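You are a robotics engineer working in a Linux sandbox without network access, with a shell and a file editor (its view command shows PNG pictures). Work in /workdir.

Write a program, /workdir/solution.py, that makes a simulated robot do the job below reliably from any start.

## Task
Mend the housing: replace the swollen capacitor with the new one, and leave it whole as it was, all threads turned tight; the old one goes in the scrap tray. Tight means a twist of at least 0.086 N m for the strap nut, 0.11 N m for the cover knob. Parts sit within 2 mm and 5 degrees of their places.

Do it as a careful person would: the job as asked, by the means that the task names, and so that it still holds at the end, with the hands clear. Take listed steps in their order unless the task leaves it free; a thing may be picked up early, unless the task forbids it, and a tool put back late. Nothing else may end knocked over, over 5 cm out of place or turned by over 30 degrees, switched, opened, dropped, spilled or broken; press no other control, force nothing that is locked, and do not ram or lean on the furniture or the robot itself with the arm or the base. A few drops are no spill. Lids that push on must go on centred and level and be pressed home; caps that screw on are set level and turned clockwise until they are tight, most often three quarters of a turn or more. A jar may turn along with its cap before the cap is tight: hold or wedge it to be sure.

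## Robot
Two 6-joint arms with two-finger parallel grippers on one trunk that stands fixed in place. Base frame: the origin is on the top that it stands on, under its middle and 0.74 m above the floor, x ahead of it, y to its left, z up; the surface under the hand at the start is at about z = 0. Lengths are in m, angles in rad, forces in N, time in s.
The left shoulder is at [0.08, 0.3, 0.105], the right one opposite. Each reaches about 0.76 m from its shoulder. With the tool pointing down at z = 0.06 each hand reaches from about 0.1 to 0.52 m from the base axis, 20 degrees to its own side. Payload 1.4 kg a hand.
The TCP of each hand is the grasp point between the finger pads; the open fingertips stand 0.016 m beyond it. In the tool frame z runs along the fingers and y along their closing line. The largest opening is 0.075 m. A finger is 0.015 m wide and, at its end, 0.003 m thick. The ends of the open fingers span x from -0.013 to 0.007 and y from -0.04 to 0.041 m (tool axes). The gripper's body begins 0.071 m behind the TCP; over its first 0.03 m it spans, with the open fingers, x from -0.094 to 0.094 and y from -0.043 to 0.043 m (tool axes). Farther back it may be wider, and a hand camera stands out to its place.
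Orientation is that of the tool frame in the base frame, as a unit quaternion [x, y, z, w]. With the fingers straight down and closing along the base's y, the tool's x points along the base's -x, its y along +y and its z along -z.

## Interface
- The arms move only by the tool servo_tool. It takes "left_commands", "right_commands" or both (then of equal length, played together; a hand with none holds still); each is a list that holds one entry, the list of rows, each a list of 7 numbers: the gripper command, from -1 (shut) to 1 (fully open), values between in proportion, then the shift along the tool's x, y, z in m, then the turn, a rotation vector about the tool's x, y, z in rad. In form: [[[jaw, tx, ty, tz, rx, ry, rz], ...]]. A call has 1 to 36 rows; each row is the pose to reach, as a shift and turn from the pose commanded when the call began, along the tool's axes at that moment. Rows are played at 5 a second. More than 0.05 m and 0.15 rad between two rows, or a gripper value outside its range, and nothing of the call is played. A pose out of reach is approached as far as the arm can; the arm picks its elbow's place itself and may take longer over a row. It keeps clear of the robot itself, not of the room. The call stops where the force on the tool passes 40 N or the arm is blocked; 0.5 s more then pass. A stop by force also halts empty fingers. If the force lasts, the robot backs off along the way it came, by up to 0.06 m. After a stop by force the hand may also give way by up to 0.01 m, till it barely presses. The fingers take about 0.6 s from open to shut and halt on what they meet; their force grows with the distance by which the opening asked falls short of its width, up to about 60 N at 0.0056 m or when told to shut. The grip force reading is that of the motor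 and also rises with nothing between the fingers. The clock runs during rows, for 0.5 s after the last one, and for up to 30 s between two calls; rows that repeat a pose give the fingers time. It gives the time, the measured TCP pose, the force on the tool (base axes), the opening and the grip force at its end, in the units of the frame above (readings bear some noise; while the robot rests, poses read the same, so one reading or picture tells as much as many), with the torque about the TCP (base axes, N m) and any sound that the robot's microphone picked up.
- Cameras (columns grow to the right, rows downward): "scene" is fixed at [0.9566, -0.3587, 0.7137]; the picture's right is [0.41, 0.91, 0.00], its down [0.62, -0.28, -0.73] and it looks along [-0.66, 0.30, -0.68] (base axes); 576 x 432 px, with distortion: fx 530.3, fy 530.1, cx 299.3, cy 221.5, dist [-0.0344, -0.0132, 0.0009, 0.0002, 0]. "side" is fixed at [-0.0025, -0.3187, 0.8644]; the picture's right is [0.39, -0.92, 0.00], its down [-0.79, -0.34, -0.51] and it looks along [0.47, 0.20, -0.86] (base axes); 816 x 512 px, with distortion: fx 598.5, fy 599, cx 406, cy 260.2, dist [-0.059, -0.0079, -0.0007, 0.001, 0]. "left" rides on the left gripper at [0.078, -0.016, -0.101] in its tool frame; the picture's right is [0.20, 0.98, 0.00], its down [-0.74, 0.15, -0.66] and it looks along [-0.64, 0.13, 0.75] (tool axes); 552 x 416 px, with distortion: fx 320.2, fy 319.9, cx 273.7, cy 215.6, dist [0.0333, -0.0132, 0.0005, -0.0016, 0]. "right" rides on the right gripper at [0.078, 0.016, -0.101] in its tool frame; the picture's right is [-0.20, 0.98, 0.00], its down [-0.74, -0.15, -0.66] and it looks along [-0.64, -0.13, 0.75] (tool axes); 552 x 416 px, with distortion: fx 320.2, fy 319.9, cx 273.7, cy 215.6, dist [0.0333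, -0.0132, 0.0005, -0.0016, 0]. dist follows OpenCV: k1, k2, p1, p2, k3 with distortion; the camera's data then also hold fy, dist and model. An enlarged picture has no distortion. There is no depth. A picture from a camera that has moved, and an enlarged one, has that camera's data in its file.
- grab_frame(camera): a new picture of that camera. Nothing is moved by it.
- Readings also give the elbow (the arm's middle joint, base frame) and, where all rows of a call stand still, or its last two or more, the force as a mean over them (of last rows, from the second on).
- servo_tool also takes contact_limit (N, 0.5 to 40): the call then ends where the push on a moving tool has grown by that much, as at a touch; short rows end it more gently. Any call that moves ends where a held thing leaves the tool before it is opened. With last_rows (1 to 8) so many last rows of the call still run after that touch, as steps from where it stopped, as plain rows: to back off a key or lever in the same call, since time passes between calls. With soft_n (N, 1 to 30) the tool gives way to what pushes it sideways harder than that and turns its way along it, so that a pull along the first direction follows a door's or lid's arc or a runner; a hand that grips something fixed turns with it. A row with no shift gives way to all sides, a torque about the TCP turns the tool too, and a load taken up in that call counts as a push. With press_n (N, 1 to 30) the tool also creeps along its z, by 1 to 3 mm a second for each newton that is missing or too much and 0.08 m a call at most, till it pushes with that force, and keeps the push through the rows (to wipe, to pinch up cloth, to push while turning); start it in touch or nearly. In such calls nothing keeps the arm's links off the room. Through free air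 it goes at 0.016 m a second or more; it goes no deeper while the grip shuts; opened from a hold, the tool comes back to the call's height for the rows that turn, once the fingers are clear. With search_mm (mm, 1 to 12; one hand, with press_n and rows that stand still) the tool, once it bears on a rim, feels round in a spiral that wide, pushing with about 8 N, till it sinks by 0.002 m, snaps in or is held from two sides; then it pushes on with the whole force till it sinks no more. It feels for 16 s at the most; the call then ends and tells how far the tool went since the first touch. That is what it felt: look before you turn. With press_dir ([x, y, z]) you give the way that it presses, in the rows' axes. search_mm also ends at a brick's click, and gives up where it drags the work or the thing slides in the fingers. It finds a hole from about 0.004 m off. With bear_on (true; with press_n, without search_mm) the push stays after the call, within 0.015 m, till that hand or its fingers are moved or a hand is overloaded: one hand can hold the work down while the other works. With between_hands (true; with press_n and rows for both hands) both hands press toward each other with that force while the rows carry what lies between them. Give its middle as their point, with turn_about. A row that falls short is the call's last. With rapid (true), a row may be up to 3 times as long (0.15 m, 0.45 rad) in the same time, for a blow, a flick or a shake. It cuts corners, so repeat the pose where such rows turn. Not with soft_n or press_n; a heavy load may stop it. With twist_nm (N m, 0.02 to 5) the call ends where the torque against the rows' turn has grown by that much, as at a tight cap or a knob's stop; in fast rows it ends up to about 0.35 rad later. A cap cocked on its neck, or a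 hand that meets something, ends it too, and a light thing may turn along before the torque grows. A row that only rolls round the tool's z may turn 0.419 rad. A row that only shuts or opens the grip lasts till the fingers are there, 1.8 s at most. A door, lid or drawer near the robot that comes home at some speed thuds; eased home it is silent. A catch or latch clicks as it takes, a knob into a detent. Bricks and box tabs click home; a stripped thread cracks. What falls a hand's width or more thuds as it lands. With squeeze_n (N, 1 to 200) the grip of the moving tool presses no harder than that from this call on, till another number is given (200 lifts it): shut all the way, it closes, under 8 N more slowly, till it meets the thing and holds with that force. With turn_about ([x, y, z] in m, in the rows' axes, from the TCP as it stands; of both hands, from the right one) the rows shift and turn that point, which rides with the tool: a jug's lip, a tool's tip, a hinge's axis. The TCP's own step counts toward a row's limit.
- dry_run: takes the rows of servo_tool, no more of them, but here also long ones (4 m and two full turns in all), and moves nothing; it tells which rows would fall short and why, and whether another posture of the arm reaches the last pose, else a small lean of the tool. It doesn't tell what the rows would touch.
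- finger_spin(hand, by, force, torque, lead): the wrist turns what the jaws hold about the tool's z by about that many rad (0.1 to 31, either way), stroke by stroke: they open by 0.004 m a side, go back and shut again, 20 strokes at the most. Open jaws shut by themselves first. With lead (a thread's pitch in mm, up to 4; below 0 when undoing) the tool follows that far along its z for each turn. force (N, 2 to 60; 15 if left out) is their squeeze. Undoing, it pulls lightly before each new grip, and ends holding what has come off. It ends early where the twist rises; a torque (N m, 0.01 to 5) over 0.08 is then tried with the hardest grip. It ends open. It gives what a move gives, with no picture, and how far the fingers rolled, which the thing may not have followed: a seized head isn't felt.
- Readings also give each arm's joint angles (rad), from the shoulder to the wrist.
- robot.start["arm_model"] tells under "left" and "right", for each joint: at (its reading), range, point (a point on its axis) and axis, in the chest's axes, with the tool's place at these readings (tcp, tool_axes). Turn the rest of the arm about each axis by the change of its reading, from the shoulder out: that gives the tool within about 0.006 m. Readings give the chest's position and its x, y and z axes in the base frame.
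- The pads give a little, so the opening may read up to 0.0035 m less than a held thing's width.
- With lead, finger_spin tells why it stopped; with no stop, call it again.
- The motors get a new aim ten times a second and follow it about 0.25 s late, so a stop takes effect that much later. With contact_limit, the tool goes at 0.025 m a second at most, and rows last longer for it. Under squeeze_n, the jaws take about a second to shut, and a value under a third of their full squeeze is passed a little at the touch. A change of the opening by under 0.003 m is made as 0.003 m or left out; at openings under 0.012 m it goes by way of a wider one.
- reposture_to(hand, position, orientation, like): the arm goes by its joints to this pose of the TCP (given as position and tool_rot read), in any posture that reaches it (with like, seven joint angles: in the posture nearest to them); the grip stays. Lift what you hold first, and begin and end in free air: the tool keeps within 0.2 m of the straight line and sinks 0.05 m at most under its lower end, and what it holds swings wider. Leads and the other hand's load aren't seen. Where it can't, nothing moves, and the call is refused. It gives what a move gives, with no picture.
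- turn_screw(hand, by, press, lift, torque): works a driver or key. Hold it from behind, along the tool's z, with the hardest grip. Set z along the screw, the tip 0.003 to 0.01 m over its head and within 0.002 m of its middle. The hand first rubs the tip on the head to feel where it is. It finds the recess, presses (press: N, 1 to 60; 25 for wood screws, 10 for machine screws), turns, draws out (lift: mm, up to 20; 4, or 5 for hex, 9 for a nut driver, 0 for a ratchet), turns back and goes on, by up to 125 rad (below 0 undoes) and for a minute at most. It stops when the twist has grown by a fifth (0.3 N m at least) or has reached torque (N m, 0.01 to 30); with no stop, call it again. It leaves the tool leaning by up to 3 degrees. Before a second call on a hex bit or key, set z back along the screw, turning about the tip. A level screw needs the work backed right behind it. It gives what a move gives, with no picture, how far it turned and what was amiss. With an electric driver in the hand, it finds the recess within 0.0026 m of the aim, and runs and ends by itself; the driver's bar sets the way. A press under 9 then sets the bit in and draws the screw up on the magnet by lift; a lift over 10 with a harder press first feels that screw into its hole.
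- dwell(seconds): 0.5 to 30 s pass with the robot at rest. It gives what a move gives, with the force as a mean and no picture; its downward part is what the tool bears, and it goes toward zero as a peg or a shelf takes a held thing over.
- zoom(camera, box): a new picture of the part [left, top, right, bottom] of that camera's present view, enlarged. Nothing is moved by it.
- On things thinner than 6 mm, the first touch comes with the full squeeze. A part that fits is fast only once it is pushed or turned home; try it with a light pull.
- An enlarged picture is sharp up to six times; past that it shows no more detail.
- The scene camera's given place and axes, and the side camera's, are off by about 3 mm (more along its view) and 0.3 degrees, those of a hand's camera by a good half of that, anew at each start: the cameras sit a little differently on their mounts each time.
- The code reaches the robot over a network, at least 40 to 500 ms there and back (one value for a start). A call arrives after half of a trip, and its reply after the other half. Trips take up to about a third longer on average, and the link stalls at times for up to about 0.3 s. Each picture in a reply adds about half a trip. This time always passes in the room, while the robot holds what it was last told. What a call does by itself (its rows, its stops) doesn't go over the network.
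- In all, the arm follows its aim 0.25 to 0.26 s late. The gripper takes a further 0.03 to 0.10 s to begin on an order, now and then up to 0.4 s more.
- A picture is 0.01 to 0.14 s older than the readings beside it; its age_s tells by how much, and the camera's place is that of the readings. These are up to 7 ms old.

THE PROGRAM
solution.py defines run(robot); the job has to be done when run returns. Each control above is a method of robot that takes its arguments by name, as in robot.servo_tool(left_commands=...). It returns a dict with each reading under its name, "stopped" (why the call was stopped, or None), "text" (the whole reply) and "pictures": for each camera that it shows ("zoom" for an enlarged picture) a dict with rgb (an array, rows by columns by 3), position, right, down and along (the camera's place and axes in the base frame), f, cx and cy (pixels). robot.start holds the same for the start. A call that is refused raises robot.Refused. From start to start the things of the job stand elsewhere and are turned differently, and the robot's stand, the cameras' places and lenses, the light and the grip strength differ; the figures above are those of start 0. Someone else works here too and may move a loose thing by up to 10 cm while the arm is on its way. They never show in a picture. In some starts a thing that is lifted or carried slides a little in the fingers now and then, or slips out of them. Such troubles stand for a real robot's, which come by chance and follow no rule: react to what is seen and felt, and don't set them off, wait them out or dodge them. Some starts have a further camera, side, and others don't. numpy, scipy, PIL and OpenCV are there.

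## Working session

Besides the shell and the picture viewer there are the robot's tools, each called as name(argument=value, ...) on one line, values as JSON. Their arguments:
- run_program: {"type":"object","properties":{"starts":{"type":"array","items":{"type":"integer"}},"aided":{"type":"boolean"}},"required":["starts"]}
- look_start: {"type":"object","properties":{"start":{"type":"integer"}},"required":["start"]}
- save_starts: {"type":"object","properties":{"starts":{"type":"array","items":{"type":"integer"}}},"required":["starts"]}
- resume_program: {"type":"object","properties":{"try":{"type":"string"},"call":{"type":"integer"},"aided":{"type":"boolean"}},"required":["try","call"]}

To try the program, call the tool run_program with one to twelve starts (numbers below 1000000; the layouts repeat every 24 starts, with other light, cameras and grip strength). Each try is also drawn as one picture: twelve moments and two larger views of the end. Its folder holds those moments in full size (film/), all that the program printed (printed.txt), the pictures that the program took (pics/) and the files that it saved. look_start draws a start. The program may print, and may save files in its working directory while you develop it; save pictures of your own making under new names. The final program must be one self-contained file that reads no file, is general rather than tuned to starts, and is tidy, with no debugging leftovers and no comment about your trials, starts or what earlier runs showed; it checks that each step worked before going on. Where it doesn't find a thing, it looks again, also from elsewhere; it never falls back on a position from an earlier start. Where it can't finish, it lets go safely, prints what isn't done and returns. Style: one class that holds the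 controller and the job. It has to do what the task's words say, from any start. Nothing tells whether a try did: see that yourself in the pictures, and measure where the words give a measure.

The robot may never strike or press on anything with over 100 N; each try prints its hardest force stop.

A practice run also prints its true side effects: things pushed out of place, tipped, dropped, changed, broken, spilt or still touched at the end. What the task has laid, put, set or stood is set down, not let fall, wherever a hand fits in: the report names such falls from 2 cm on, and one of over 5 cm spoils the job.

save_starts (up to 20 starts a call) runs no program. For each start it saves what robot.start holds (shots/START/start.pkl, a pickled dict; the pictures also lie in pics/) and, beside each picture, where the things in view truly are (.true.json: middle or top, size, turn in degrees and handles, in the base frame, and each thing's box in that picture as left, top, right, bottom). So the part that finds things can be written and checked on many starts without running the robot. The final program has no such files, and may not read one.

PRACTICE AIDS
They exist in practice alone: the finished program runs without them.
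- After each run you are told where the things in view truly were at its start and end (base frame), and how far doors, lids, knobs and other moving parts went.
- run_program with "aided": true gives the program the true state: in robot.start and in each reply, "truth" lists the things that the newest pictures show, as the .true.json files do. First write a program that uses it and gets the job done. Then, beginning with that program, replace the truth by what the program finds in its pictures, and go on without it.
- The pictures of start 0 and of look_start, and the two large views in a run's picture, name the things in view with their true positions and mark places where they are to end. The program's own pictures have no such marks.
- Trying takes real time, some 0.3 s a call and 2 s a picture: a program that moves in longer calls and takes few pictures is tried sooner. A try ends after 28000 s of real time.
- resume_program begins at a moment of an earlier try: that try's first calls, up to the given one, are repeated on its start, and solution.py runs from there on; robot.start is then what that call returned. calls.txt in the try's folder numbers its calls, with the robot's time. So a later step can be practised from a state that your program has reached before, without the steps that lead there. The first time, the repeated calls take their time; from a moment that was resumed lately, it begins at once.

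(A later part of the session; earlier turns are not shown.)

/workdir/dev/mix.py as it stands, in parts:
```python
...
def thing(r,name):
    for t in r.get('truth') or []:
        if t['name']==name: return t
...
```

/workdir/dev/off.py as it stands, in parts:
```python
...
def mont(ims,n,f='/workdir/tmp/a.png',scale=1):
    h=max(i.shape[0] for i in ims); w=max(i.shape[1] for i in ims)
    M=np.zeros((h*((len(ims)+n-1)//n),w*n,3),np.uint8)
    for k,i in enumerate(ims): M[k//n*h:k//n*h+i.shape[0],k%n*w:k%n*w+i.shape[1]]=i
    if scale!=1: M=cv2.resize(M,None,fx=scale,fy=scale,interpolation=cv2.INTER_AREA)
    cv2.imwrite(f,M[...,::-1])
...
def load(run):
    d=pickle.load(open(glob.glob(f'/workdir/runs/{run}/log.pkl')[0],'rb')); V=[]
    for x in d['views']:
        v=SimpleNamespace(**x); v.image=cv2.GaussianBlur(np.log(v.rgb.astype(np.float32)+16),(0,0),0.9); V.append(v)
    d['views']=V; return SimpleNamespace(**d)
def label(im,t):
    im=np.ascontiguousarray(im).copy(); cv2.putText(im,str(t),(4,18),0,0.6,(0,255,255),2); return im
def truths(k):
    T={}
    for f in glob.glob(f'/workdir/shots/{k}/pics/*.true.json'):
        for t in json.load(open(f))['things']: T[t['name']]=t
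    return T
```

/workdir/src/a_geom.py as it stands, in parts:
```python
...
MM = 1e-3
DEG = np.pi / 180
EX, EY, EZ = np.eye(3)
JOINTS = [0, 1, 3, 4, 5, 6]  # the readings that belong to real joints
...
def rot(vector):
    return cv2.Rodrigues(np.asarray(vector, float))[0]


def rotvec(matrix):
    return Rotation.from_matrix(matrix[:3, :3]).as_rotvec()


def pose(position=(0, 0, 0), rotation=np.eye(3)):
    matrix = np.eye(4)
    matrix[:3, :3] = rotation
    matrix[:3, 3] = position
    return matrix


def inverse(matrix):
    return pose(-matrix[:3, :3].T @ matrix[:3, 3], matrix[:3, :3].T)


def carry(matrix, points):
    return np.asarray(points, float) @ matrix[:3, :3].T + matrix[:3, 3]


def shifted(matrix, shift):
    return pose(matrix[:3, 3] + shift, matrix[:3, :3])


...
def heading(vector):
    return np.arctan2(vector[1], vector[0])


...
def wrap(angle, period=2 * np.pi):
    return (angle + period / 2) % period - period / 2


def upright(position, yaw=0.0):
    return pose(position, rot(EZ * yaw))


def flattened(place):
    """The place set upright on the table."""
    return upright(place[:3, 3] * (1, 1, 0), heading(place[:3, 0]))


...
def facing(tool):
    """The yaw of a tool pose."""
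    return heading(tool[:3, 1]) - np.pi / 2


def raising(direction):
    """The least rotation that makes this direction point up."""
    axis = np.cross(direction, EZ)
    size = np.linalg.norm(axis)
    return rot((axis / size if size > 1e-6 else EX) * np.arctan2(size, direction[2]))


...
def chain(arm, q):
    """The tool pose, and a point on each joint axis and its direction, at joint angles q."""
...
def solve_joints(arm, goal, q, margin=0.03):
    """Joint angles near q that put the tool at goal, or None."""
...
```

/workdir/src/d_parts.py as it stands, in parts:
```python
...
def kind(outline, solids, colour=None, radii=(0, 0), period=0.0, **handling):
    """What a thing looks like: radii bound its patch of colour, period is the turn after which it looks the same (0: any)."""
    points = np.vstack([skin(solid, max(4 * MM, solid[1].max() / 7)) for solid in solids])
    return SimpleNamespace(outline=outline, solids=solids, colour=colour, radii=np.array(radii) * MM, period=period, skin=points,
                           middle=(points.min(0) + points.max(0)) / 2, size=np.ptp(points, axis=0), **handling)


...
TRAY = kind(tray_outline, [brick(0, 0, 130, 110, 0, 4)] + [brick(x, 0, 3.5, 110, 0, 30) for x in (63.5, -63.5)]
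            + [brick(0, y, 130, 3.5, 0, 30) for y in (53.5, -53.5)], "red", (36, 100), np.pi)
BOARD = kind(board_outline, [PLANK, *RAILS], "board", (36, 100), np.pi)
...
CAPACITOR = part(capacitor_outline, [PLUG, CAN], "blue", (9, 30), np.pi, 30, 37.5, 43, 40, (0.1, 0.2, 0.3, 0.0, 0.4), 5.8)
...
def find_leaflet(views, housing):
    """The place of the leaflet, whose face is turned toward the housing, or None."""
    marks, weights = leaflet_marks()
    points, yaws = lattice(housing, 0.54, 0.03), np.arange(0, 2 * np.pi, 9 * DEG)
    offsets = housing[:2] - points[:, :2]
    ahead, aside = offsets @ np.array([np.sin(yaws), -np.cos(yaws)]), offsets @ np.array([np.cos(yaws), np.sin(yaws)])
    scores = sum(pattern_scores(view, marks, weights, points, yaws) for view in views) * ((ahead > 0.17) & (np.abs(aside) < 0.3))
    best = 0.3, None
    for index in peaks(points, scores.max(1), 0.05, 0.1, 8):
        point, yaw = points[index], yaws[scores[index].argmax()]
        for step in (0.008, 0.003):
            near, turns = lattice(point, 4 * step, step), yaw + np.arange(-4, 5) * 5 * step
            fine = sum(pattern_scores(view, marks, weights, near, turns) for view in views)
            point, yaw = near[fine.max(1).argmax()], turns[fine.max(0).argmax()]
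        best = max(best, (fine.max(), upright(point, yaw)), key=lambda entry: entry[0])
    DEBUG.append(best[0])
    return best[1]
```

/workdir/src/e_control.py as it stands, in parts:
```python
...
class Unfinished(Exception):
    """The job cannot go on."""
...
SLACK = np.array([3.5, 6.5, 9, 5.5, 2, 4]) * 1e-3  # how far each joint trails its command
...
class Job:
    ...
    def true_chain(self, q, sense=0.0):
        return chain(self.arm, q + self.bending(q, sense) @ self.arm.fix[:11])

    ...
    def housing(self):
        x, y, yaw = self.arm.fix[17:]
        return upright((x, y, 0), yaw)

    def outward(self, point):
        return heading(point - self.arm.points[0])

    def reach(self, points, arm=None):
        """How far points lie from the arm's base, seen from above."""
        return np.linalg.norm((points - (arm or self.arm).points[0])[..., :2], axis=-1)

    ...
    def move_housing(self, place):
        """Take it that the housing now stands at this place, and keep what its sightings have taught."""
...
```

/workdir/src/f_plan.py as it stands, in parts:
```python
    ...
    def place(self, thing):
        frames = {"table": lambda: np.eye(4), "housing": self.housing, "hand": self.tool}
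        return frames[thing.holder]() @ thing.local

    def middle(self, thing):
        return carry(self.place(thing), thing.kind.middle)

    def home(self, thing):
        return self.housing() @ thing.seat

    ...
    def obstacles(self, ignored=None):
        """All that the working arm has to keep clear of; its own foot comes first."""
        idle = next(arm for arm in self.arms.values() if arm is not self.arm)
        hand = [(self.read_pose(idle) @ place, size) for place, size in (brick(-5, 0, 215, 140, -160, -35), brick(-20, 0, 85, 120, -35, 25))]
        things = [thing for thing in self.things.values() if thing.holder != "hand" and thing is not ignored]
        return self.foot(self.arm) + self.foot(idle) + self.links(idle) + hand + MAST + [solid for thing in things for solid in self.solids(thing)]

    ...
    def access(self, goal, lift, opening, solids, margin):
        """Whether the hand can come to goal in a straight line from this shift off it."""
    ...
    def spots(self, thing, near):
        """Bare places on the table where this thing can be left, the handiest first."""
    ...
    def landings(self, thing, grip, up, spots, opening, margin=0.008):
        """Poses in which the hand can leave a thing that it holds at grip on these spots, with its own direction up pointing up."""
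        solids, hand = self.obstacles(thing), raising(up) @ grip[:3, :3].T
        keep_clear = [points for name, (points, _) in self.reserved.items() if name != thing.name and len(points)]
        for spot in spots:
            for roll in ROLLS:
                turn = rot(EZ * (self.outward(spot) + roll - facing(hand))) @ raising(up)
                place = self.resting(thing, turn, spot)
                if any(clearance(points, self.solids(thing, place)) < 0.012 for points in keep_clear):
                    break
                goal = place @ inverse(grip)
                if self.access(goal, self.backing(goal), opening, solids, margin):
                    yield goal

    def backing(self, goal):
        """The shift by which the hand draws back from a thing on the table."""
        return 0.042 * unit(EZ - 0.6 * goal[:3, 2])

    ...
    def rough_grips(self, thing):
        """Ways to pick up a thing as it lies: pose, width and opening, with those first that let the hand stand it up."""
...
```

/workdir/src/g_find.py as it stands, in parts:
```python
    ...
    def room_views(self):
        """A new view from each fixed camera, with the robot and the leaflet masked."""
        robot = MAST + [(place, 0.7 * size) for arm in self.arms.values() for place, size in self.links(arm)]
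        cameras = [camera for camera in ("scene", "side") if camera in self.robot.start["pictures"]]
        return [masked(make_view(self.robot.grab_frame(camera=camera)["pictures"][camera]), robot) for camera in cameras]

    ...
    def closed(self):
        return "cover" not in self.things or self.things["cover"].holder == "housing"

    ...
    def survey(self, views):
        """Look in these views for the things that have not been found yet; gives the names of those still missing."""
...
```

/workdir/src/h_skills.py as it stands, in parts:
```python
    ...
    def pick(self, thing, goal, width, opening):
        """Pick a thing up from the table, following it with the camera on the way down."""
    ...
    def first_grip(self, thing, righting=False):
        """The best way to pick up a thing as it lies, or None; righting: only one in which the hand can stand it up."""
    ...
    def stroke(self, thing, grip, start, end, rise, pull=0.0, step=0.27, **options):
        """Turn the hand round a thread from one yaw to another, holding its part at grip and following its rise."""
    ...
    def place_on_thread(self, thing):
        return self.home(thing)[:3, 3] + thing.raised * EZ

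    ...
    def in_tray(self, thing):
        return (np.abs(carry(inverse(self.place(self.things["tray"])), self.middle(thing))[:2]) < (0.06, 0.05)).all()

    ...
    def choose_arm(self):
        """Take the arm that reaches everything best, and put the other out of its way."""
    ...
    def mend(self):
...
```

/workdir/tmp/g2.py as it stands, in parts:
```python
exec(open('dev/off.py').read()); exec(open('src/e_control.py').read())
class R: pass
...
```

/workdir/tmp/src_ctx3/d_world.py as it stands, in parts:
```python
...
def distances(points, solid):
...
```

```bash
cd /workdir; cat src/h_skills.py
```

```text
    # -------------------------------------------------------------- taking and leaving things

    def grasp(self, thing, width):
        """Shut the fingers on a thing and check that it is there."""
        place = self.place(thing)
        self.set_jaw(squeeze_n=thing.kind.squeeze)
        if abs(self.gap() - width) > 0.0035 + 0.15 * width:
            self.set_jaw(min(WIDE, max(self.gap(), width) + 0.008))
            self.slide(shifted(self.tool(), 0.03 * EZ))
            thing.sure = thing.holder != "table"
            raise Mishap(f"the fingers missed the {thing.name}")
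        thing.width, thing.local = self.gap(), inverse(self.tool()) @ place
        thing.holder, self.held = "hand", thing

    def release(self, holder, place, opening):
        thing, self.held = self.held, None
        self.slide(self.tool())
        thing.holder, thing.local = holder, place
        self.set_jaw(opening)

    def let_fall(self):
        """Note that the held thing has left the fingers."""
        thing, self.held = self.held, None
        thing.local, thing.holder, thing.sure = flattened(self.place(thing)), "table", False
        return thing

    def pick(self, thing, goal, width, opening):
        """Pick a thing up from the table, following it with the camera on the way down."""
        self.set_jaw(opening)
        self.travel(shifted(goal, self.backing(goal)))
        for share in (0.45, 0.0):
            before = self.place(thing)
            if not self.sight(thing, 8 * MM if share else 3 * MM):
                thing.sure = False
                raise Mishap(f"the {thing.name} is not where it was")
            middle = carry(before, thing.kind.middle)
            goal = shifted(about(middle, difference(self.place(thing), before)[5]) @ goal, self.middle(thing) - middle)
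            self.slide(shifted(goal, share * self.backing(goal)), 0.008)
        self.settle(goal, 0.7 * MM)
        self.grasp(thing, width)
        self.slide(shifted(self.tool(), self.backing(goal)), 0.01)

    def set_down(self, plan, floor=0.0):
        """Lower the held thing until it bears on the floor, in the first pose that the plan gives for its grip, and let go."""
        thing = self.held
        opening = max(thing.width + 0.012, thing.kind.opening)
        goal = next(plan(inverse(thing.local), opening), None)
        if goal is None:
            raise Mishap(f"there is no place to leave the {thing.name}")
        self.travel(shifted(goal, self.backing(goal)))
        before = thing.local
        seen = self.sight_held()
        if np.linalg.norm(difference(thing.local, before)[3:]) > 2 * DEG and (goal @ before)[2, 2] > 0.99:
            goal = next(plan(inverse(thing.local), opening), goal)
            self.travel(shifted(goal, self.backing(goal)))
        goal = shifted(goal, (floor - carry(goal @ thing.local, thing.kind.skin)[:, 2].min()) * EZ)
        self.slide(shifted(goal, 0.012 * EZ), 0.015)
        for depth in (0.004, 0.009, 0.014):
            self.slide(shifted(goal, -depth * EZ), 0.004, bound=True)
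            if self.tool()[2, 3] > goal[2, 3] - depth + 0.0025:
                break
        else:
            self.bare &= np.linalg.norm((self.cells - goal[:3, 3])[:, :2], axis=1) > 0.05
            self.slide(shifted(goal, self.backing(goal)))
            raise Mishap(f"the {thing.name} met no ground")
        place = self.place(thing)
        standing = seen and place[2, 2] > 0.99
        self.release("table", upright(place[:3, 3], heading(place[:3, 0])) if standing else place, opening)
        thing.sure = seen
        self.slide(shifted(self.tool(), self.backing(goal)), 0.012)

    def parking(self, thing, up, near):
        """A plan for leaving a thing on the table with its own direction up pointing up."""
        spots = self.spots(thing, near)
        return lambda grip, opening: self.landings(thing, grip, up, spots, opening)

    def park(self):
        thing = self.held
        self.set_down(self.parking(thing, EZ, self.middle(thing)))

    def standing(self, thing):
        return thing.local[2, 2] > 0.9999

    def first_grip(self, thing, righting=False):
        """The best way to pick up a thing as it lies, or None; righting: only one in which the hand can stand it up."""
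        solids, down = self.obstacles(thing), -self.place(thing)[:3, 2]
        for goal, width, opening in self.rough_grips(thing):
            if righting and goal[:3, 2] @ down < np.cos(42 * DEG):
                return None
            if self.access(goal, self.backing(goal), opening, solids, 1.5 * MM):
                return goal, width, opening
        return None

    def righting(self, thing):
        """A plan for leaving a thing upright where the hand can take it again, or else lying so that it can be stood up."""
        near = self.housing()[:3, 3]
        spots = self.spots(thing, near)
        lying = max(np.r_[np.eye(3), -np.eye(3)], key=lambda axis: self.place(thing)[2, :3] @ axis)

        def plan(grip, opening):
            if grip[2, 2] < -np.cos(50 * DEG):
                for goal in self.landings(thing, grip, EZ, spots[:20], opening, 0.006):
                    solids = self.obstacles(thing)
                    holds = list(self.holds(thing, goal @ inverse(grip), thing.kind.leans[:1]))
                    if all(self.access(hold, self.backing(hold), thing.kind.opening, solids, 0.006) for hold in holds[:2]):
                        yield goal
            for goal in self.landings(thing, grip, lying, spots, opening):
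                place = goal @ inverse(grip)
                steep = tip_at(carry(place, thing.kind.middle) + 0.005 * EZ, heading(-place[:3, 2]), 49 * DEG) @ pose((0, 0, 0.003))
                if self.access(steep, self.backing(steep), opening, self.obstacles(thing), 0.008):
                    yield goal
            yield from self.landings(thing, grip, lying, spots, opening)
        return plan

    def stand_up(self, thing):
        """See to it that a thing stands upright on the table."""
        for _ in range(5):
            if not self.held:
                if not thing.sure:
                    self.locate(thing)
                if self.standing(thing) and self.reach(self.middle(thing)) < 0.45:
                    return
                grip = self.first_grip(thing)
                if grip is None:
                    raise Unfinished(f"the {thing.name} lies where the hand cannot take it")
                self.pick(thing, *grip)
                self.sight_held()
            self.set_down(self.righting(thing))
            thing.sure = thing.sure and self.sight(thing)
        raise Mishap(f"the {thing.name} does not stay upright")

    def fetch(self, thing):
        """Pick a part up from the table in a grip with which it can be fitted."""
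        self.stand_up(thing)
        place, kind, solids = self.place(thing), thing.kind, self.obstacles(thing)
        leans = self.turning_range(thing)[:1] if kind.pitch else None
        for turn in (0, np.pi) if kind.period else (0,):
            for goal in self.holds(thing, place, leans):
                seated = self.home(thing) @ upright(CENTRE, turn) @ inverse(place) @ goal
                if self.access(goal, self.backing(goal), kind.opening, solids, 2 * MM) and (kind.pitch or self.fits_seat(thing, seated)):
                    self.pick(thing, goal, kind.width, kind.opening + 0.004)
                    thing.turn = turn
                    return
        raise Unfinished(f"the hand cannot hold the {thing.name} so as to fit it")

    # -------------------------------------------------------------- working in the housing

    def reach_into(self, thing, aim):
        """Bring the open fingers round a part of the housing; aim gives their pose."""
        self.set_jaw(thing.kind.opening)
        self.travel(shifted(aim(), 0.028 * EZ))
        self.check_housing()
        self.slide(shifted(aim(), 0.014 * EZ), 0.01)
        self.settle(shifted(aim(), 0.014 * EZ), tries=1)
        self.slide(aim(), 0.005)
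        self.settle(aim())

    def draw_out(self, thing):
        """Lift the held part straight off its seat."""
        goal = shifted(self.tool(), (self.home(thing)[2, 3] + thing.kind.entry + 0.008 - self.place(thing)[2, 3]) * EZ)
        self.slide(shifted(self.tool(), 0.013 * EZ), 0.002, bound=True)
        self.slide(goal, 0.008, bound=True)
        if self.tool()[2, 3] < goal[2, 3] - 0.005:
            self.slide(shifted(self.tool(), -0.003 * EZ))
            self.release("housing", thing.seat, thing.kind.opening)
            raise Mishap(f"the {thing.name} does not come off")

    def lift_off(self, thing):
        goal = next((goal for goal in self.holds(thing, self.home(thing)) if self.fits_seat(thing, goal)), None)
        if goal is None:
            raise Unfinished(f"the hand cannot get at the {thing.name}")
        grip = inverse(self.housing()) @ goal
        self.reach_into(thing, lambda: self.housing() @ grip)
        self.grasp(thing, thing.kind.width)
        self.draw_out(thing)

    def stroke(self, thing, grip, start, end, rise, pull=0.0, step=0.27, **options):
        """Turn the hand round a thread from one yaw to another, holding its part at grip and following its rise."""
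        axis, q, path = self.place_on_thread(thing), self.joints(), []
        count = int(abs(end - start) / step) + 1
        for share, extra in [((k + 1) / count, 0) for k in range(count)] + [(1, pull / 2), (1, pull)] * (pull != 0):
            q = self.joints_for(upright(axis + (share * rise + extra) * EZ, start + share * (end - start)) @ grip, q, 0.005)
            if q is None:
                raise Mishap("a stroke is out of the arm's reach")
            path.append(q)
        return self.play(path, **({"rapid": True} if step > 0.14 else {}), **options)

    def place_on_thread(self, thing):
        return self.home(thing)[:3, 3] + thing.raised * EZ

    def unscrew(self, thing):
        """Turn a nut or the knob until it comes off in the fingers."""
        kind = thing.kind
        lean, first, last = self.turning_range(thing)
        grip, rise = tip_at(kind.hold * EZ, 0, lean), kind.pitch * (last - first) / (2 * np.pi)

        def aim():
            return upright(self.place_on_thread(thing), first) @ grip

        self.reach_into(thing, aim)
        for count in range(int(3 * kind.rest / rise)):
            pull = 0.006 * (thing.raised + rise > 0.55 * kind.rest)
            self.stroke(thing, grip, first, last, rise, pull, jaw=-1.0, bound=True, squeeze_n=kind.squeeze)
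            if self.gap() < 0.7 * kind.width:
                raise Mishap(f"the fingers missed the {thing.name}")
            thing.raised = min(thing.raised + rise, kind.rest)
            if pull and self.tool()[2, 3] > aim()[2, 3] + 0.6 * pull:
                thing.holder, thing.local, thing.width, self.held = "hand", inverse(grip), self.gap(), thing
                return self.draw_out(thing)
            self.stroke(thing, grip, last, first, 0, jaw=jaw_for(kind.opening))
            if count % 4 == 0:
                self.check_housing()
            self.settle(aim(), MM, 1)
        raise Unfinished(f"the {thing.name} does not come loose")

    def take_off(self, thing):
        if thing.holder == "housing":
            (self.unscrew if thing.kind.pitch else self.lift_off)(thing)
        if thing.holder == "hand":
            self.park()

    def scrap(self, thing):
        """Pull the old capacitor and set it down in the tray."""
        tray = self.things["tray"]
        if thing.holder == "housing":
            self.lift_off(thing)
        elif thing.holder == "table":
            self.locate(thing)
            if self.in_tray(thing):
                return
            self.pick(thing, *self.first_grip(thing))
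        self.locate(tray)
        self.set_down(self.binning(thing), 0.004)

    def in_tray(self, thing):
        return (np.abs(carry(inverse(self.place(self.things["tray"])), self.middle(thing))[:2]) < (0.06, 0.05)).all()

    def binning(self, thing):
        """A plan for leaving a capacitor in the tray, as upright and as near its middle as the arm can."""
        tray = self.things["tray"]
        offsets = sorted(([x, y, 0.004] for x in np.linspace(-0.032, 0.032, 5) for y in np.linspace(-0.022, 0.022, 3)), key=np.linalg.norm)
        walls = self.solids(tray)[1:]

        def plan(grip, opening):
            for tilt in np.arange(0, 1.3, 0.15):
                up = np.cos(tilt) * EZ + np.sin(tilt) * unit(-grip[:3, 0] * (1, 1, 0))
                for goal in self.landings(thing, grip, up, carry(self.place(tray), offsets), opening, 0.006):
                    if clearance(carry(goal @ inverse(grip), thing.kind.skin), walls) > 0.008:
                        yield goal
        return plan

    def seat(self, thing, aim, rests):
        """Lower the held part onto its seat, feeling round for it; aim gives the part's place, rests whether it has got there."""
        kind = thing.kind
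        over = (kind.entry + 0.006) * EZ
        self.travel(shifted(aim() @ inverse(thing.local), over + 0.002 * EZ))
        for count, offset in enumerate(PROBES):
            if count % 3 == 0:
                view = self.look(self.place(thing)[:3, 3] * (1, 1, 0) + 0.05 * EZ, 0.075) if kind is not COVER else None
                if not self.sight_held():
                    raise Mishap(f"the {thing.name} lies askew in the fingers")
                if view and not self.sight_housing(view=view):
                    self.check_housing()
            goal = shifted(aim() @ inverse(thing.local), offset * (1.7 if kind is not CAPACITOR else 1))
            self.slide(shifted(goal, over - 0.003 * EZ), 0.005)
            self.settle(shifted(goal, over - 0.003 * EZ), 0.35 * MM)
            if rests(goal):
                return
            self.slide(shifted(self.tool(), (goal[2, 3] - self.tool()[2, 3]) * EZ + over), 0.008, bound=True)
        raise Mishap(f"the {thing.name} does not go onto its seat")

    def press(self, goal, depth, pace=0.003):
        """Push down to this depth under goal, and give the height over goal at which the hand comes to rest."""
        self.slide(shifted(goal, -depth * EZ), pace, bound=True)
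        return self.tool()[2, 3] - goal[2, 3]

    def fit(self, thing):
        """Put the held capacitor, strap or cover in its place."""
        kind = thing.kind

        def rests(goal):
            if kind is CAPACITOR:
                return self.press(goal, 0.007) < kind.entry - MM and self.press(goal, 0.022) < 1.2 * MM
            if kind is COVER and self.press(shifted(goal, 0.03 * EZ), 0, 0.01) > 0.004:
                return False
            return self.press(goal, 0.003) < 1.8 * MM

        self.seat(thing, lambda: self.home(thing) @ upright(CENTRE, thing.turn), rests)
        self.release("housing", thing.seat, kind.opening)
        self.slide(shifted(self.tool(), 0.028 * EZ), 0.01)

    def start_thread(self, thing):
        """Set the held nut or knob on its thread and turn it until the thread holds it."""
        kind = thing.kind
        _, first, last = self.turning_range(thing)

        def aim():
            return upright(self.home(thing)[:3, 3], last + heading(thing.local[:3, :3] @ EX * (-1, 1, 1)))

        def rests(goal):
            height = self.press(shifted(goal, kind.rest * EZ), 0.003)
            if height > 0.003:
                return False
            thing.raised = kind.rest + height
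            start, grip = facing(self.tool()), inverse(upright(self.place_on_thread(thing), facing(self.tool()))) @ self.tool()
            start = last + wrap(start - last)
            self.stroke(thing, shifted(grip, -0.002 * EZ), start, first, 0, 0.009, bound=True)
            if self.tool()[2, 3] < (self.place_on_thread(thing) + grip[:3, 3])[2] + 0.003:
                return True
            self.slide(shifted(self.tool(), 0.005 * EZ))
            self.stroke(thing, shifted(grip, 0.012 * EZ), first, last, 0)
            return False

        self.seat(thing, aim, rests)
        thing.raised = kind.rest - kind.pitch * (last - first) / (2 * np.pi)
        self.release("housing", thing.seat, kind.opening)

    def tighten(self, thing):
        """Turn a nut or the knob down until its twist stops the hand twice running."""
        kind = thing.kind
        lean, first, last = self.turning_range(thing)
        grip, stops = tip_at(kind.hold * EZ, 0, lean), 0

        def aim():
            return upright(self.place_on_thread(thing), last) @ grip

        if np.linalg.norm(carry(self.tool(), 0.012 * EZ) - carry(aim(), 0.012 * EZ)) > 0.005:
            self.reach_into(thing, aim)
        for count in range(int(3 * kind.rest / kind.pitch * 2 * np.pi / (last - first))):
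            now = last + wrap(facing(self.tool()) - last + 3) - 3
            self.stroke(thing, grip, now, last, 0, jaw=jaw_for(kind.opening))
            if count % 4 == 1:
                self.check_housing()
            self.settle(aim(), MM, 1)
            drop = min(thing.raised, kind.pitch * (last - first) / (2 * np.pi))
            if thing.raised - drop > 0.8 * kind.pitch:
                stopped = self.stroke(thing, grip, last, first, -drop, jaw=-1.0, bound=True, squeeze_n=kind.squeeze)
            else:
                stopped = self.stroke(thing, grip, last, first, -drop, step=0.07 if stops else 0.135, jaw=-1.0, bound=True, squeeze_n=40, twist_nm=kind.twist)
            if self.gap() < 0.7 * kind.width:
                raise Mishap(f"the fingers missed the {thing.name}")
            turned = -(wrap(facing(self.tool()) - last + 3) - 3)
            thing.raised = max(0.0, thing.raised - kind.pitch * turned / (2 * np.pi))
            stops = stops + 1 if stopped and (turned < 0.6 or not stops) else int(bool(stopped))
            if stops == 2:
                self.set_jaw(kind.opening)
                self.slide(shifted(self.tool(), 0.028 * EZ), 0.01)
                return
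        raise Unfinished(f"the {thing.name} does not get tight")

    def put_on(self, thing):
        if thing.holder == "table":
            self.fetch(thing)
        if thing.holder == "hand":
            (self.start_thread if thing.kind.pitch else self.fit)(thing)
        if thing.kind.pitch:
            self.tighten(thing)

    # -------------------------------------------------------------- the whole job

    def lookouts(self):
        """High poses of the hand from which its camera overlooks the table."""
        base = self.arm.points[0] * (1, 1, 0)
        inward = -np.sign(base[1])
        goals = (self.steepest(base + 0.28 * level(inward * turn) + 0.4 * EZ, roll) for turn in (0.0, 0.9, -0.9, 1.7) for roll in (1.8, -1.8))
        return (goal for goal in goals if goal is not None)

    def take_stock(self):
        """Find the things, moving the arms out of the way and looking from the hands where some are hidden."""
        views = self.room_views()
        missing = self.survey(views)
        near = self.middle(self.things["housing"]) if "housing" in self.things else CENTRE
        for self.arm in sorted(self.arms.values(), key=lambda arm: self.reach(near, arm)):
            for goal in self.lookouts() if missing else ():
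                self.travel(goal)
                missing = self.survey(self.room_views()) and self.survey([self.look()])
                if not missing:
                    break
        if set(missing) - {"leaflet"}:
            raise Unfinished(f"not found: {', '.join(missing)}")
        self.map_table(views)

    def choose_arm(self):
        """Take the arm that reaches everything best, and put the other out of its way."""
        points = np.array([self.middle(self.things[name]) for name in ("housing", "tray", "new capacitor")])
        arm, idle = sorted(self.arms.values(), key=lambda arm: (self.reach(points, arm) * (1.55, 1.03, 1)).max())
        hand = self.read_pose(idle)[:3, 3]
        if np.linalg.norm((points - hand)[:, :2], axis=1).min() < 0.27 and self.reach(points, idle).min() < 0.33:
            self.arm = idle
            turn = max(np.linspace(-1.6, 1.6, 9), key=lambda turn: np.linalg.norm(points - idle.points[0] - 0.25 * level(turn), axis=1).min())
            self.travel(self.steepest(idle.points[0] * (1, 1, 0) + 0.25 * level(turn) + 0.32 * EZ))
        self.arm = arm
        housing = self.things["housing"]
        arm.guess[17:19] = arm.fix[17:19] = housing.local[:2, 3]
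        housing.holder, housing.local = "housing", np.eye(4)
        for name, (kind, seat) in PARTS.items():
            thing = self.things.setdefault(name, SimpleNamespace(name=name, kind=kind, holder="housing", local=pose(seat), sure=True))
            thing.seat, thing.raised, thing.turn = pose(seat), 0.0, 0.0

    def study_housing(self):
        """Look at the housing from several sides, which shows how the arm's readings err."""
        found, camera_known = 0, self.arm.guess[11:14].any()
        self.set_jaw(WIDE)
        for rolls in ((0, 0.4, -0.4), (1.2, 0.8, 0.4), (-1.2, -0.8, -0.4), (0, 0.4, -0.4)):
            point = self.housing()[:3, 3] + (0.06 if found < 3 else 0.045) * EZ
            goal = next((goal for roll in rolls for goal in self.vantages(point, 0.1, [roll])), None)
            if goal is not None:
                self.travel(goal)
                camera_known = camera_known or self.find_camera()
                found += self.sight_housing(0.03 if found < 2 else 0.01)
        if found < 2:
            self.things["housing"].sure = False
            raise Mishap("the housing is not where it was")

    def find_housing(self):
        """Find the housing again after it has been moved."""
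        housing = self.things["housing"]
        self.travel(self.steepest(self.arm.points[0] * (1, 1, 0) + 0.22 * level(self.outward(self.tool()[:3, 3])) + 0.25 * EZ))
        views = [self.without_decoys(view, housing) for view in self.room_views()]
        found = find_patches(views, HOUSING, self.housing()[:3, 3], 0.2)
        if not found:
            raise Unfinished("the housing cannot be found")
        self.move_housing(upright(found[0][0], heading(self.housing()[:3, 0])))
        housing.sure = True
        self.study_housing()

    def attempt(self, step, *arguments):
        """Do a step, and do it again after a mishap."""
        for _ in range(6):
            try:
                if "housing" in self.things and not self.things["housing"].sure:
                    self.find_housing()
                return step(*arguments)
            except Mishap as mishap:
                print(f"Trying again: {mishap}.")
                reason = mishap
        raise Unfinished(reason)

    def reserve(self):
        """Keep room for the hand at the tray and for the cover on the table."""
        old, cover = self.things["old capacitor"], self.things["cover"]
        goal = next(self.binning(old)(tip_at(CAPACITOR.hold * EZ, np.pi / 2, 0.1), 0.05), None)
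        if goal is not None:
            self.reserved[old.name] = carry(goal, self.hand_points(0.05)), []
        for spot in self.spots(cover, self.housing()[:3, 3])[:1]:
            self.reserved[cover.name] = np.zeros((0, 3)), self.solids(cover, pose(spot))

    def withdraw(self):
        """Take the open hand up and away from everything."""
        self.set_jaw(WIDE)
        base = self.arm.points[0] * (1, 1, 0)
        self.travel(self.steepest(base + 0.25 * level(self.outward(self.tool()[:3, 3])) + 0.22 * EZ))

    def mend(self):
        things = self.things
        self.attempt(self.take_stock)
        self.attempt(self.choose_arm)
        self.attempt(self.study_housing)
        self.map_table(self.room_views())
        self.reserve()
        new = things["new capacitor"]
        self.attempt(self.stand_up, new)
        self.reserved[new.name] = np.vstack([carry(hold, self.hand_points(0.05)) for hold in self.holds(new, self.place(new), (0.1,))]), []
        names = ["knob", "cover", "nut 1", "nut 2", "strap"]
        for name in names:
            self.attempt(self.take_off, things[name])
            if name == "cover":
                self.attempt(self.study_housing)
        self.attempt(self.scrap, things["old capacitor"])
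        for name in [new.name] + names[::-1]:
            self.attempt(self.put_on, things[name])
        self.attempt(self.withdraw)
```

View /workdir/tmp/m1.png

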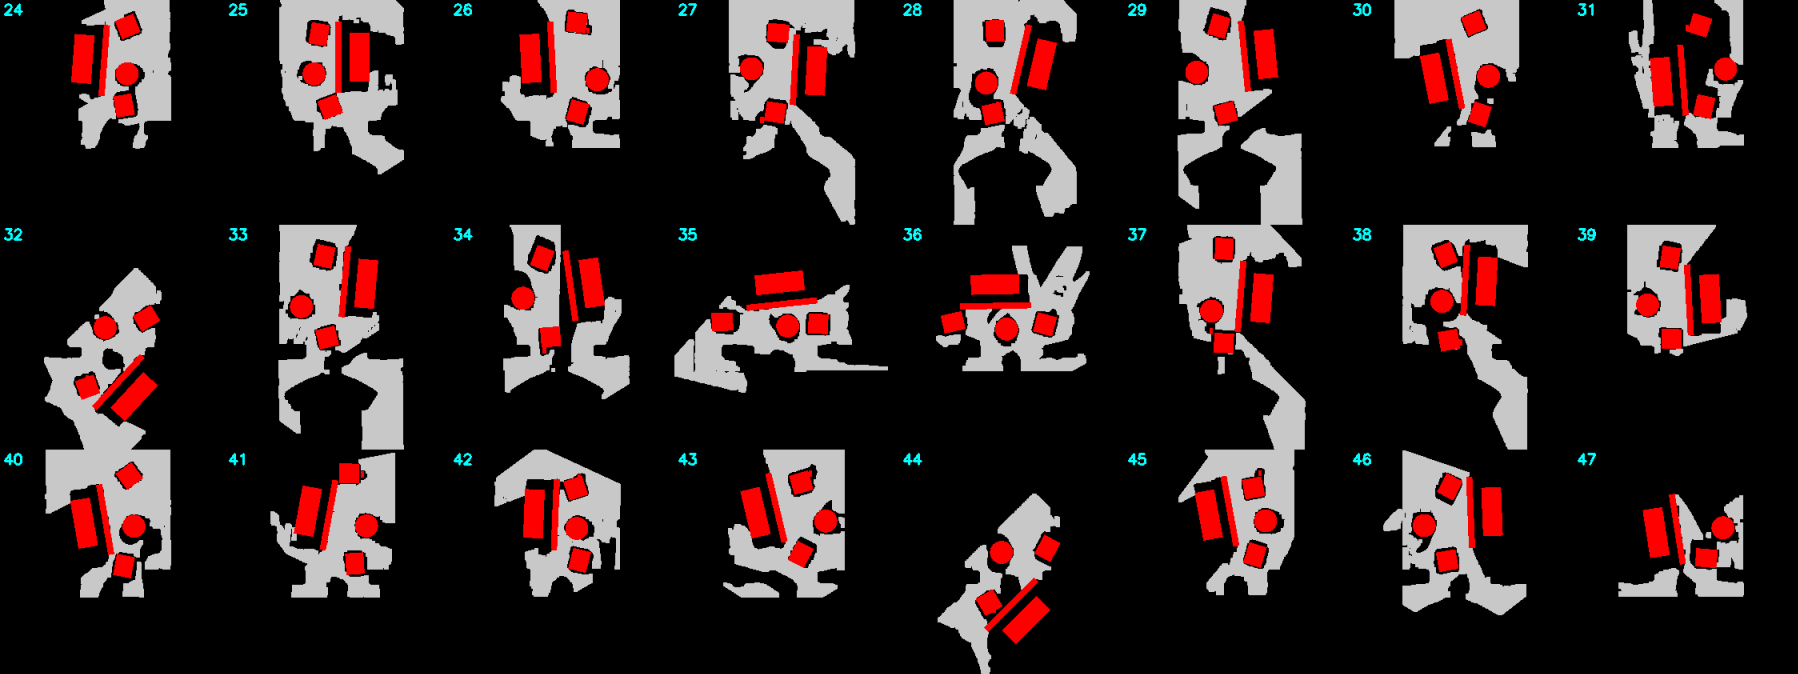

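```bash
cd /workdir; python3 - <<'E'
exec(open('dev/off.py').read())
T=truths(0)
for n,t in T.items(): print(n,{k:v for k,v in t.items() if k not in('name','box')})
s=pickle.load(open('shots/0/start.pkl','rb')); print(s.keys())
E
grep -n "new capacitor" dev/exp1[0-6].py dev/exp[5-9].py | head; ls runs | tail -5
```

```text
brown switch housing {'centre': [0.392, -0.092, 0.049], 'size': [0.14, 0.14, 0.097], 'yaw': -34.0, 'tilt': 0, 'foot_top_z': [0.0, 0.097]}
housing cover {'centre': [0.392, -0.092, 0.052], 'size': [0.124, 0.124, 0.072], 'yaw': -34.0, 'tilt': 0, 'foot_top_z': [0.016, 0.088]}
new capacitor {'centre': [0.641, -0.089, 0.021], 'size': [0.038, 0.02, 0.037], 'yaw': -41.0, 'tilt': 90, 'foot_top_z': [0.011, 0.031]}
cover knob {'centre': [0.392, -0.092, 0.097], 'size': [0.025, 0.025, 0.018], 'yaw': -34.0, 'tilt': 0, 'foot_top_z': [0.088, 0.106]}
scrap {'top': [0.198, -0.075, 0.004], 'size': [0.124, 0.104], 'yaw': 10.0}
switch housing leaflet {'centre': [0.487, 0.143, 0.133], 'size': [0.42, 0.193, 0.265], 'yaw': -5.0, 'tilt': 0, 'foot_top_z': [0.0, 0.265]}
scrap tray {'centre': [0.198, -0.075, 0.015], 'size': [0.13, 0.11, 0.03], 'yaw': 10.0, 'tilt': 0, 'foot_top_z': [0.0, 0.03]}
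spares board {'centre': [0.686, -0.095, 0.01], 'size': [0.12, 0.12, 0.02], 'yaw': 22.0, 'tilt': 0, 'foot_top_z': [0.0, 0.02]}
dict_keys(['stopped', 'text', 't', 'left_position', 'left_tool_rot', 'left_wrist_force', 'left_wrist_torque', 'left_finger_gap', 'left_grip_force', 'left_joint angles', 'left_elbow', 'right_position', 'right_tool_rot', 'right_wrist_force', 'right_wrist_torque', 'right_finger_gap', 'right_grip_force', 'right_joint angles', 'right_elbow', 'chest position', 'chest axes', 'pictures', 'arm_model'])
dev/exp16.py:4:        c=np.array(thing(robot.start,'new capacitor')['centre']); s.arm=s.arms['left']
dev/exp16.py:10:        s.look(c,.12); s.peek('new capacitor','spares board')
023_start16
024_start16
025_start16
026_start1
026_start5
```

```bash
cd /workdir; python3 - <<'E'
import re
def sub(f,a,b,n=1):
    s=open(f).read(); assert s.count(a)>=1,(f,a); open(f,'w').write(s.replace(a,b) if n==0 else s.replace(a,b,n))
sub('src/d_parts.py',"    DEBUG.append(best[0])\n","")
sub('src/d_parts.py',"best = 0.3, None","best = 0.32, None")
sub('src/f_plan.py',"raising(up) @ grip[:3, :3].T","raising(up) @ grip[:3, :3]")
sub('src/f_plan.py',"goal = place @ inverse(grip)","goal = place @ grip")
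sub('src/e_control.py','''    def reach(self, points''','''    def hand_yaw(self):
        tool = self.tool()
        out = self.outward(tool[:3, 3])
        return out + wrap(facing(tool) - out)

    def reach(self, points''')
sub('src/h_skills.py',"last + heading(thing.local[:3, :3] @ EX * (-1, 1, 1)))","last - facing(inverse(thing.local)))")
sub('src/h_skills.py','''            start, grip = facing(self.tool()), inverse(upright(self.place_on_thread(thing), facing(self.tool()))) @ self.tool()
            start = last + wrap(start - last)
''','''            start = self.hand_yaw()
            grip = inverse(upright(self.place_on_thread(thing), start)) @ self.tool()
''')
sub('src/h_skills.py','''            now = last + wrap(facing(self.tool()) - last + 3) - 3
            self.stroke(thing, grip, now, last''','''            self.stroke(thing, grip, self.hand_yaw(), last''')
sub('src/h_skills.py',"turned = -(wrap(facing(self.tool()) - last + 3) - 3)","turned = last - self.hand_yaw()")
sub('src/h_skills.py','''    def first_grip(self, thing, righting=False):
        """The best way to pick up a thing as it lies, or None; righting: only one in which the hand can stand it up."""
        solids, down = self.obstacles(thing), -self.place(thing)[:3, 2]
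        for goal, width, opening in self.rough_grips(thing):
            if righting and goal[:3, 2] @ down < np.cos(42 * DEG):
                return None
            if self.access(goal, self.backing(goal), opening, solids, 1.5 * MM):
                return goal, width, opening
        return None
''','''    def first_grip(self, thing):
        """The best way to pick up a thing as it lies."""
        solids = self.obstacles(thing)
        for goal, width, opening in self.rough_grips(thing):
            if self.access(goal, self.backing(goal), opening, solids, 1.5 * MM):
                return goal, width, opening
        raise Unfinished(f"the {thing.name} lies where the hand cannot take it")
''')
sub('src/h_skills.py','''                grip = self.first_grip(thing)
                if grip is None:
                    raise Unfinished(f"the {thing.name} lies where the hand cannot take it")
                self.pick(thing, *grip)
''','''                self.pick(thing, *self.first_grip(thing))
''')
E
cat > dev/fake.py <<'E'
"""kinematic stand-in for planning tests"""
exec(open('/workdir/dev/off.py').read()); exec(''.join(open(f).read() for f in sorted(glob.glob('/workdir/src/[e-y]_*.py'))))
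class Fake:
    class Refused(Exception): pass
    def __init__(s,k,side=True):
        s.start=pickle.load(open(f'/workdir/shots/{k}/start.pkl','rb')); s.rd={a:b for a,b in s.start.items()}; s.cmd={}; s.n=0; s.turns={}
        if not side: s.start['pictures'].pop('side')
    def grab_frame(s,camera): return s.start
    def servo_tool(s,left_commands=None,right_commands=None,**o):
        j=s.job; h='left' if left_commands else 'right'; rows=np.array((left_commands or right_commands)[0]); arm=j.arms[h]; s.n+=1
        q=np.array(s.rd[h+'_joint angles'])[JOINTS]; C=s.cmd.get(h,chain(arm,q)[0]); last=np.zeros(6); stop=None; gap=s.rd[h+'_finger_gap']
        assert 1<=len(rows)<=36
        for r in rows:
            d=r[1:]-last; last=r[1:]; k=3 if o.get('rapid') else 1
            assert np.linalg.norm(d[:3])<=.05*k and np.linalg.norm(rotvec(rot(r[4:])@rot(r[4:]-d[3:]).T))<=.15*k,('row',d)
            want=(r[0]+1)*.0375; T=j.true_chain(q)[0]; near=None
            if j.held: near=j.held
            elif want<gap:
                c=[t for t in j.things.values() if hasattr(t.kind,'hold') and not(t.holder=='housing' and j.closed() and t.name not in('knob','cover'))]
                near=min(c,key=lambda t:np.linalg.norm(carry(j.place(t),[0,0,t.kind.hold if j.place(t)[2,2]>.99 else t.kind.middle[2]])-carry(T,[0,0,.012])),default=None)
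            else: near=getattr(s,'near',None)
            w=0
            if near:
                P=carry(inverse(T)@j.place(near),near.kind.skin); P=P[(np.abs(P[:,0])<.02)&(np.abs(P[:,2]-.005)<.012)&(np.abs(P[:,1])<.04)]
                w=np.ptp(P[:,1])-.001 if len(P) else 0
                if j.held: w=j.held.width
            s.near=near if want<w else None
            gap=max(want,min(w,gap))
            G=C@pose(r[1:4],rot(r[4:])); qc=solve_joints(arm,G,q,-.02)
            if qc is None: print('   SHORT'); continue
            q1=q+np.sign(qc-q)*(np.abs(qc-q)-SLACK).clip(0); T1=j.true_chain(q1)[0]; dz=0; t=s.near
            if t is not None:
                L=j.held.local if j.held else None
                if t.kind.pitch and (t.holder=='housing' or np.linalg.norm((T1@L)[:2,3]-j.home(t)[:2,3])<.004):
                    u=s.turns.get(t.name,0.); z=(T1@L)[2,3]-j.home(t)[2,3] if j.held else carry(T1,[0,0,.012])[2]-t.kind.hold-j.home(t)[2,3]
                    if u<6 or z<t.kind.rest+.0005: u+=wrap(facing(T1)-facing(T))/2/np.pi
                    if u<-.01:
                        assert 'twist_nm' in o,'overtight'; stop='twist'; s.turns[t.name]=-.009; break
                    s.turns[t.name]=u=min(u,6); dz=u*t.kind.pitch-z
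                    if u>=6: dz=max(dz,0)
                elif j.held:
                    P=T1@L; floor=.004 if j.in_tray(t) else 0
                    dz=max(0,floor-carry(P,t.kind.skin)[:,2].min())
                    if hasattr(t,'seat') and np.linalg.norm(P[:2,3]-j.home(t)[:2,3])<.004: dz=max(dz,j.home(t)[2,3]-P[2,3])
            if dz:
                q2=solve_joints(arm,shifted(chain(arm,q1)[0],dz*EZ),q1,-.02); q1=q1 if q2 is None else q2
            q=q1; s.rd['t']+=.2
        s.cmd[h]=G if not stop else chain(arm,q)[0]; a=np.zeros(7); a[JOINTS]=q
        s.rd=dict(s.rd,t=s.rd['t']+.9,stopped=stop,text='',**{h+'_joint angles':a,h+'_position':chain(arm,q)[0][:3,3],h+'_finger_gap':gap})
        return s.rd
def true_place(t,kind):
    R=rot(EZ*t['yaw']*DEG)@rot(EX*t['tilt']*DEG); return pose(np.array(t['centre'])-R@kind.middle,R)
class FakeJob(Job):
    def __init__(s,k,side=True):
        r=Fake(k,side); r.job=s; super().__init__(r); s.T=truths(k); s.log=[]; s.t0=time.time(); s.looks=0
    def look(s,*a): s.looks+=1; s.robot.rd['t']+=.6; return s.arm.lens
    def find_camera(s): return True
    def map_table(s,views):
        if views[0] is not s.arm.lens: super().map_table(views)
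    def take_stock(s):
        V=s.room_views(); s.survey(V); T=s.T
        if 'new capacitor' not in s.things: s.things['new capacitor']=SimpleNamespace(name='new capacitor',kind=CAPACITOR,holder='table',local=pose(np.array(T.get('new capacitor',T['spares board'])['centre'])*(1,1,0)),sure=False)
        for n,tn,kind in(('tray','scrap tray',TRAY),('board','spares board',BOARD)):
            if tn in T: s.things[n]=SimpleNamespace(name=n,kind=kind,holder='table',local=flattened(true_place(T[tn],kind)),sure=True)
        s.map_table(V)
    def sight_housing(s,reach=0,view=None):
        s.looks+=1; s.robot.rd['t']+=.6
        if not s.closed() and not s.yaw_known:
            p=s.housing(); s.move_housing(upright(p[:3,3],s.T['brown switch housing']['yaw']*DEG)); s.yaw_known=True
        return True
    def sight(s,t,reach=0):
        s.looks+=1
        if t.local[2,2]>.99: t.local=upright(t.local[:3,3],heading(t.local[:3,0]))
        return True
    def sight_held(s,*a,**k): return True
    def sight_seated(s,t,*a,**k): return getattr(t,'raised',0)
    def spot(s,t,point):
        if t.name=='new capacitor' and not getattr(t,'seen',0): t.local=true_place(s.T[t.name],t.kind); t.seen=1
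        return True
    def release(s,holder,place,opening):
        t=s.held; T=s.tool()
        if holder=='table': s.log.append('%s>(%.0f,%.0f)r%.0f%s'%(t.name[:3],*place[:2,3]*1000,s.reach(place[:3,3])*1000,'' if place[2,2]>.99 else 'L%.0f'%(np.arccos(place[2,2])/DEG)))
        super().release(holder,place,opening)
    def turning_range(s,t):
        r=super().turning_range(t); x='%s:%.2f/%.1f'%(t.name[-2:],r[0],r[2]-r[1])
        if x not in s.log: s.log.append(x)
        return r
if __name__=='__main__':
    import traceback
    for k in map(int,sys.argv[1:]):
        j=FakeJob(k)
        try: j.mend(); res='OK'
        except Unfinished as e: res=f'UNFINISHED {e}'
        except Exception: res=traceback.format_exc()[-700:]
        print(k,j.arm.side[0],res,'| sim %.0f calls %d cpu %.0f |'%(j.robot.rd['t'],j.robot.n,time.time()-j.t0),' '.join(j.log),flush=True)
        pickle.dump({k:v for k,v in vars(j).items() if k not in('robot','things','held')},open('/workdir/tmp/fake.pkl','wb')) if 0 else 0
E
export OMP_NUM_THREADS=1; timeout 500 python3 dev/fake.py 0 1
```

```text
Trying again: there is no place to leave the new capacitor.
Trying again: there is no place to leave the new capacitor.
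Trying again: there is no place to leave the new capacitor.
Trying again: there is no place to leave the new capacitor.
Trying again: there is no place to leave the new capacitor.
Trying again: there is no place to leave the new capacitor.
0 r UNFINISHED there is no place to leave the new capacitor | sim 33 calls 13 cpu 8 | 
Trying again: the new capacitor does not stay upright.
Trying again: the new capacitor does not stay upright.
Trying again: the new capacitor does not stay upright.
Trying again: the new capacitor does not stay upright.
Trying again: the new capacitor does not stay upright.
Trying again: the new capacitor does not stay upright.
1 l UNFINISHED the new capacitor does not stay upright | sim 525 calls 367 cpu 18 | new>(409,300)r349L90 new>(409,300)r349L90 new>(409,300)r349L90 new>(409,300)r349L90 new>(409,300)r349L90 new>(409,300)r349L90 new>(409,300)r349L90 new>(409,300)r349L90 new>(409,300)r349L90 new>(409,300)r349L90 new>(409,300)r349L90 new>(409,300)r349L90 new>(409,300)r349L90 new>(409,300)r349L90 new>(409,300)r349L90 new>(409,300)r349L90 new>(409,300)r349L90 new>(409,300)r349L90 new>(409,300)r349L90 new>(409,300)r349L90 new>(409,300)r349L90 new>(409,300)r349L90 new>(409,300)r349L90 new>(409,300)r349L90 new>(409,300)r349L90 new>(409,300)r349L90 new>(409,300)r349L90 new>(409,300)r349L90 new>(409,300)r349L90 new>(409,300)r349L90
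```

```bash
cd /workdir; cat > tmp/t2.py <<'E'
__name__='x'; exec(open('dev/fake.py').read())
def plot(j,marks=(),tools=()):
    n=int(len(j.cells)**.5); im=np.dstack([j.bare.reshape(n,n)*170]*3).astype(np.uint8)
    for so in j.obstacles():
        for h,c in((.07,(120,60,0)),(.02,(200,100,0)),(.005,(255,0,0))): im[(distances(j.cells+h*EZ,so)<0.002).reshape(n,n)]=c
    r=j.reach(j.cells).reshape(n,n); im[(abs(r-.24)<.002)|(abs(r-.36)<.002)|(abs(r-.5)<.002)]=(0,0,255)
    for p in marks: im[(np.linalg.norm((j.cells-p)[:,:2],axis=1)<.006).reshape(n,n)]=(0,255,0)
    for P in tools:
        u=((P[:,:2]-j.cells[0,:2])/.005).round().astype(int).clip(0,n-1); im[u[:,0],u[:,1]]=(255,255,0)
    b=((j.arm.points[0][:2]-j.cells[0,:2])/.005).astype(int); im=np.pad(im,((100,100),(100,100),(0,0)))
    c=((j.housing()[:2,3]*.7+j.arm.points[0][:2]*.3-j.cells[0,:2])/.005).astype(int)+100
    return cv2.resize(im[c[0]-75:c[0]+85,c[1]-70:c[1]+70][::-1,::-1],None,fx=2,fy=2,interpolation=cv2.INTER_NEAREST)
E
cat > tmp/t3.py <<'E'
exec(open('tmp/t2.py').read()); ims=[]
for k in range(24):
    j=FakeJob(k); j.take_stock(); j.choose_arm(); new=j.things['new capacitor']; j.spot(new,0)
    ims.append(label(plot(j,j.spots(new,j.housing()[:3,3])),k))
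mont(ims,8,scale=.85)
E
export OMP_NUM_THREADS=1; timeout 500 python3 tmp/t3.py
```

```text
(no output)
```

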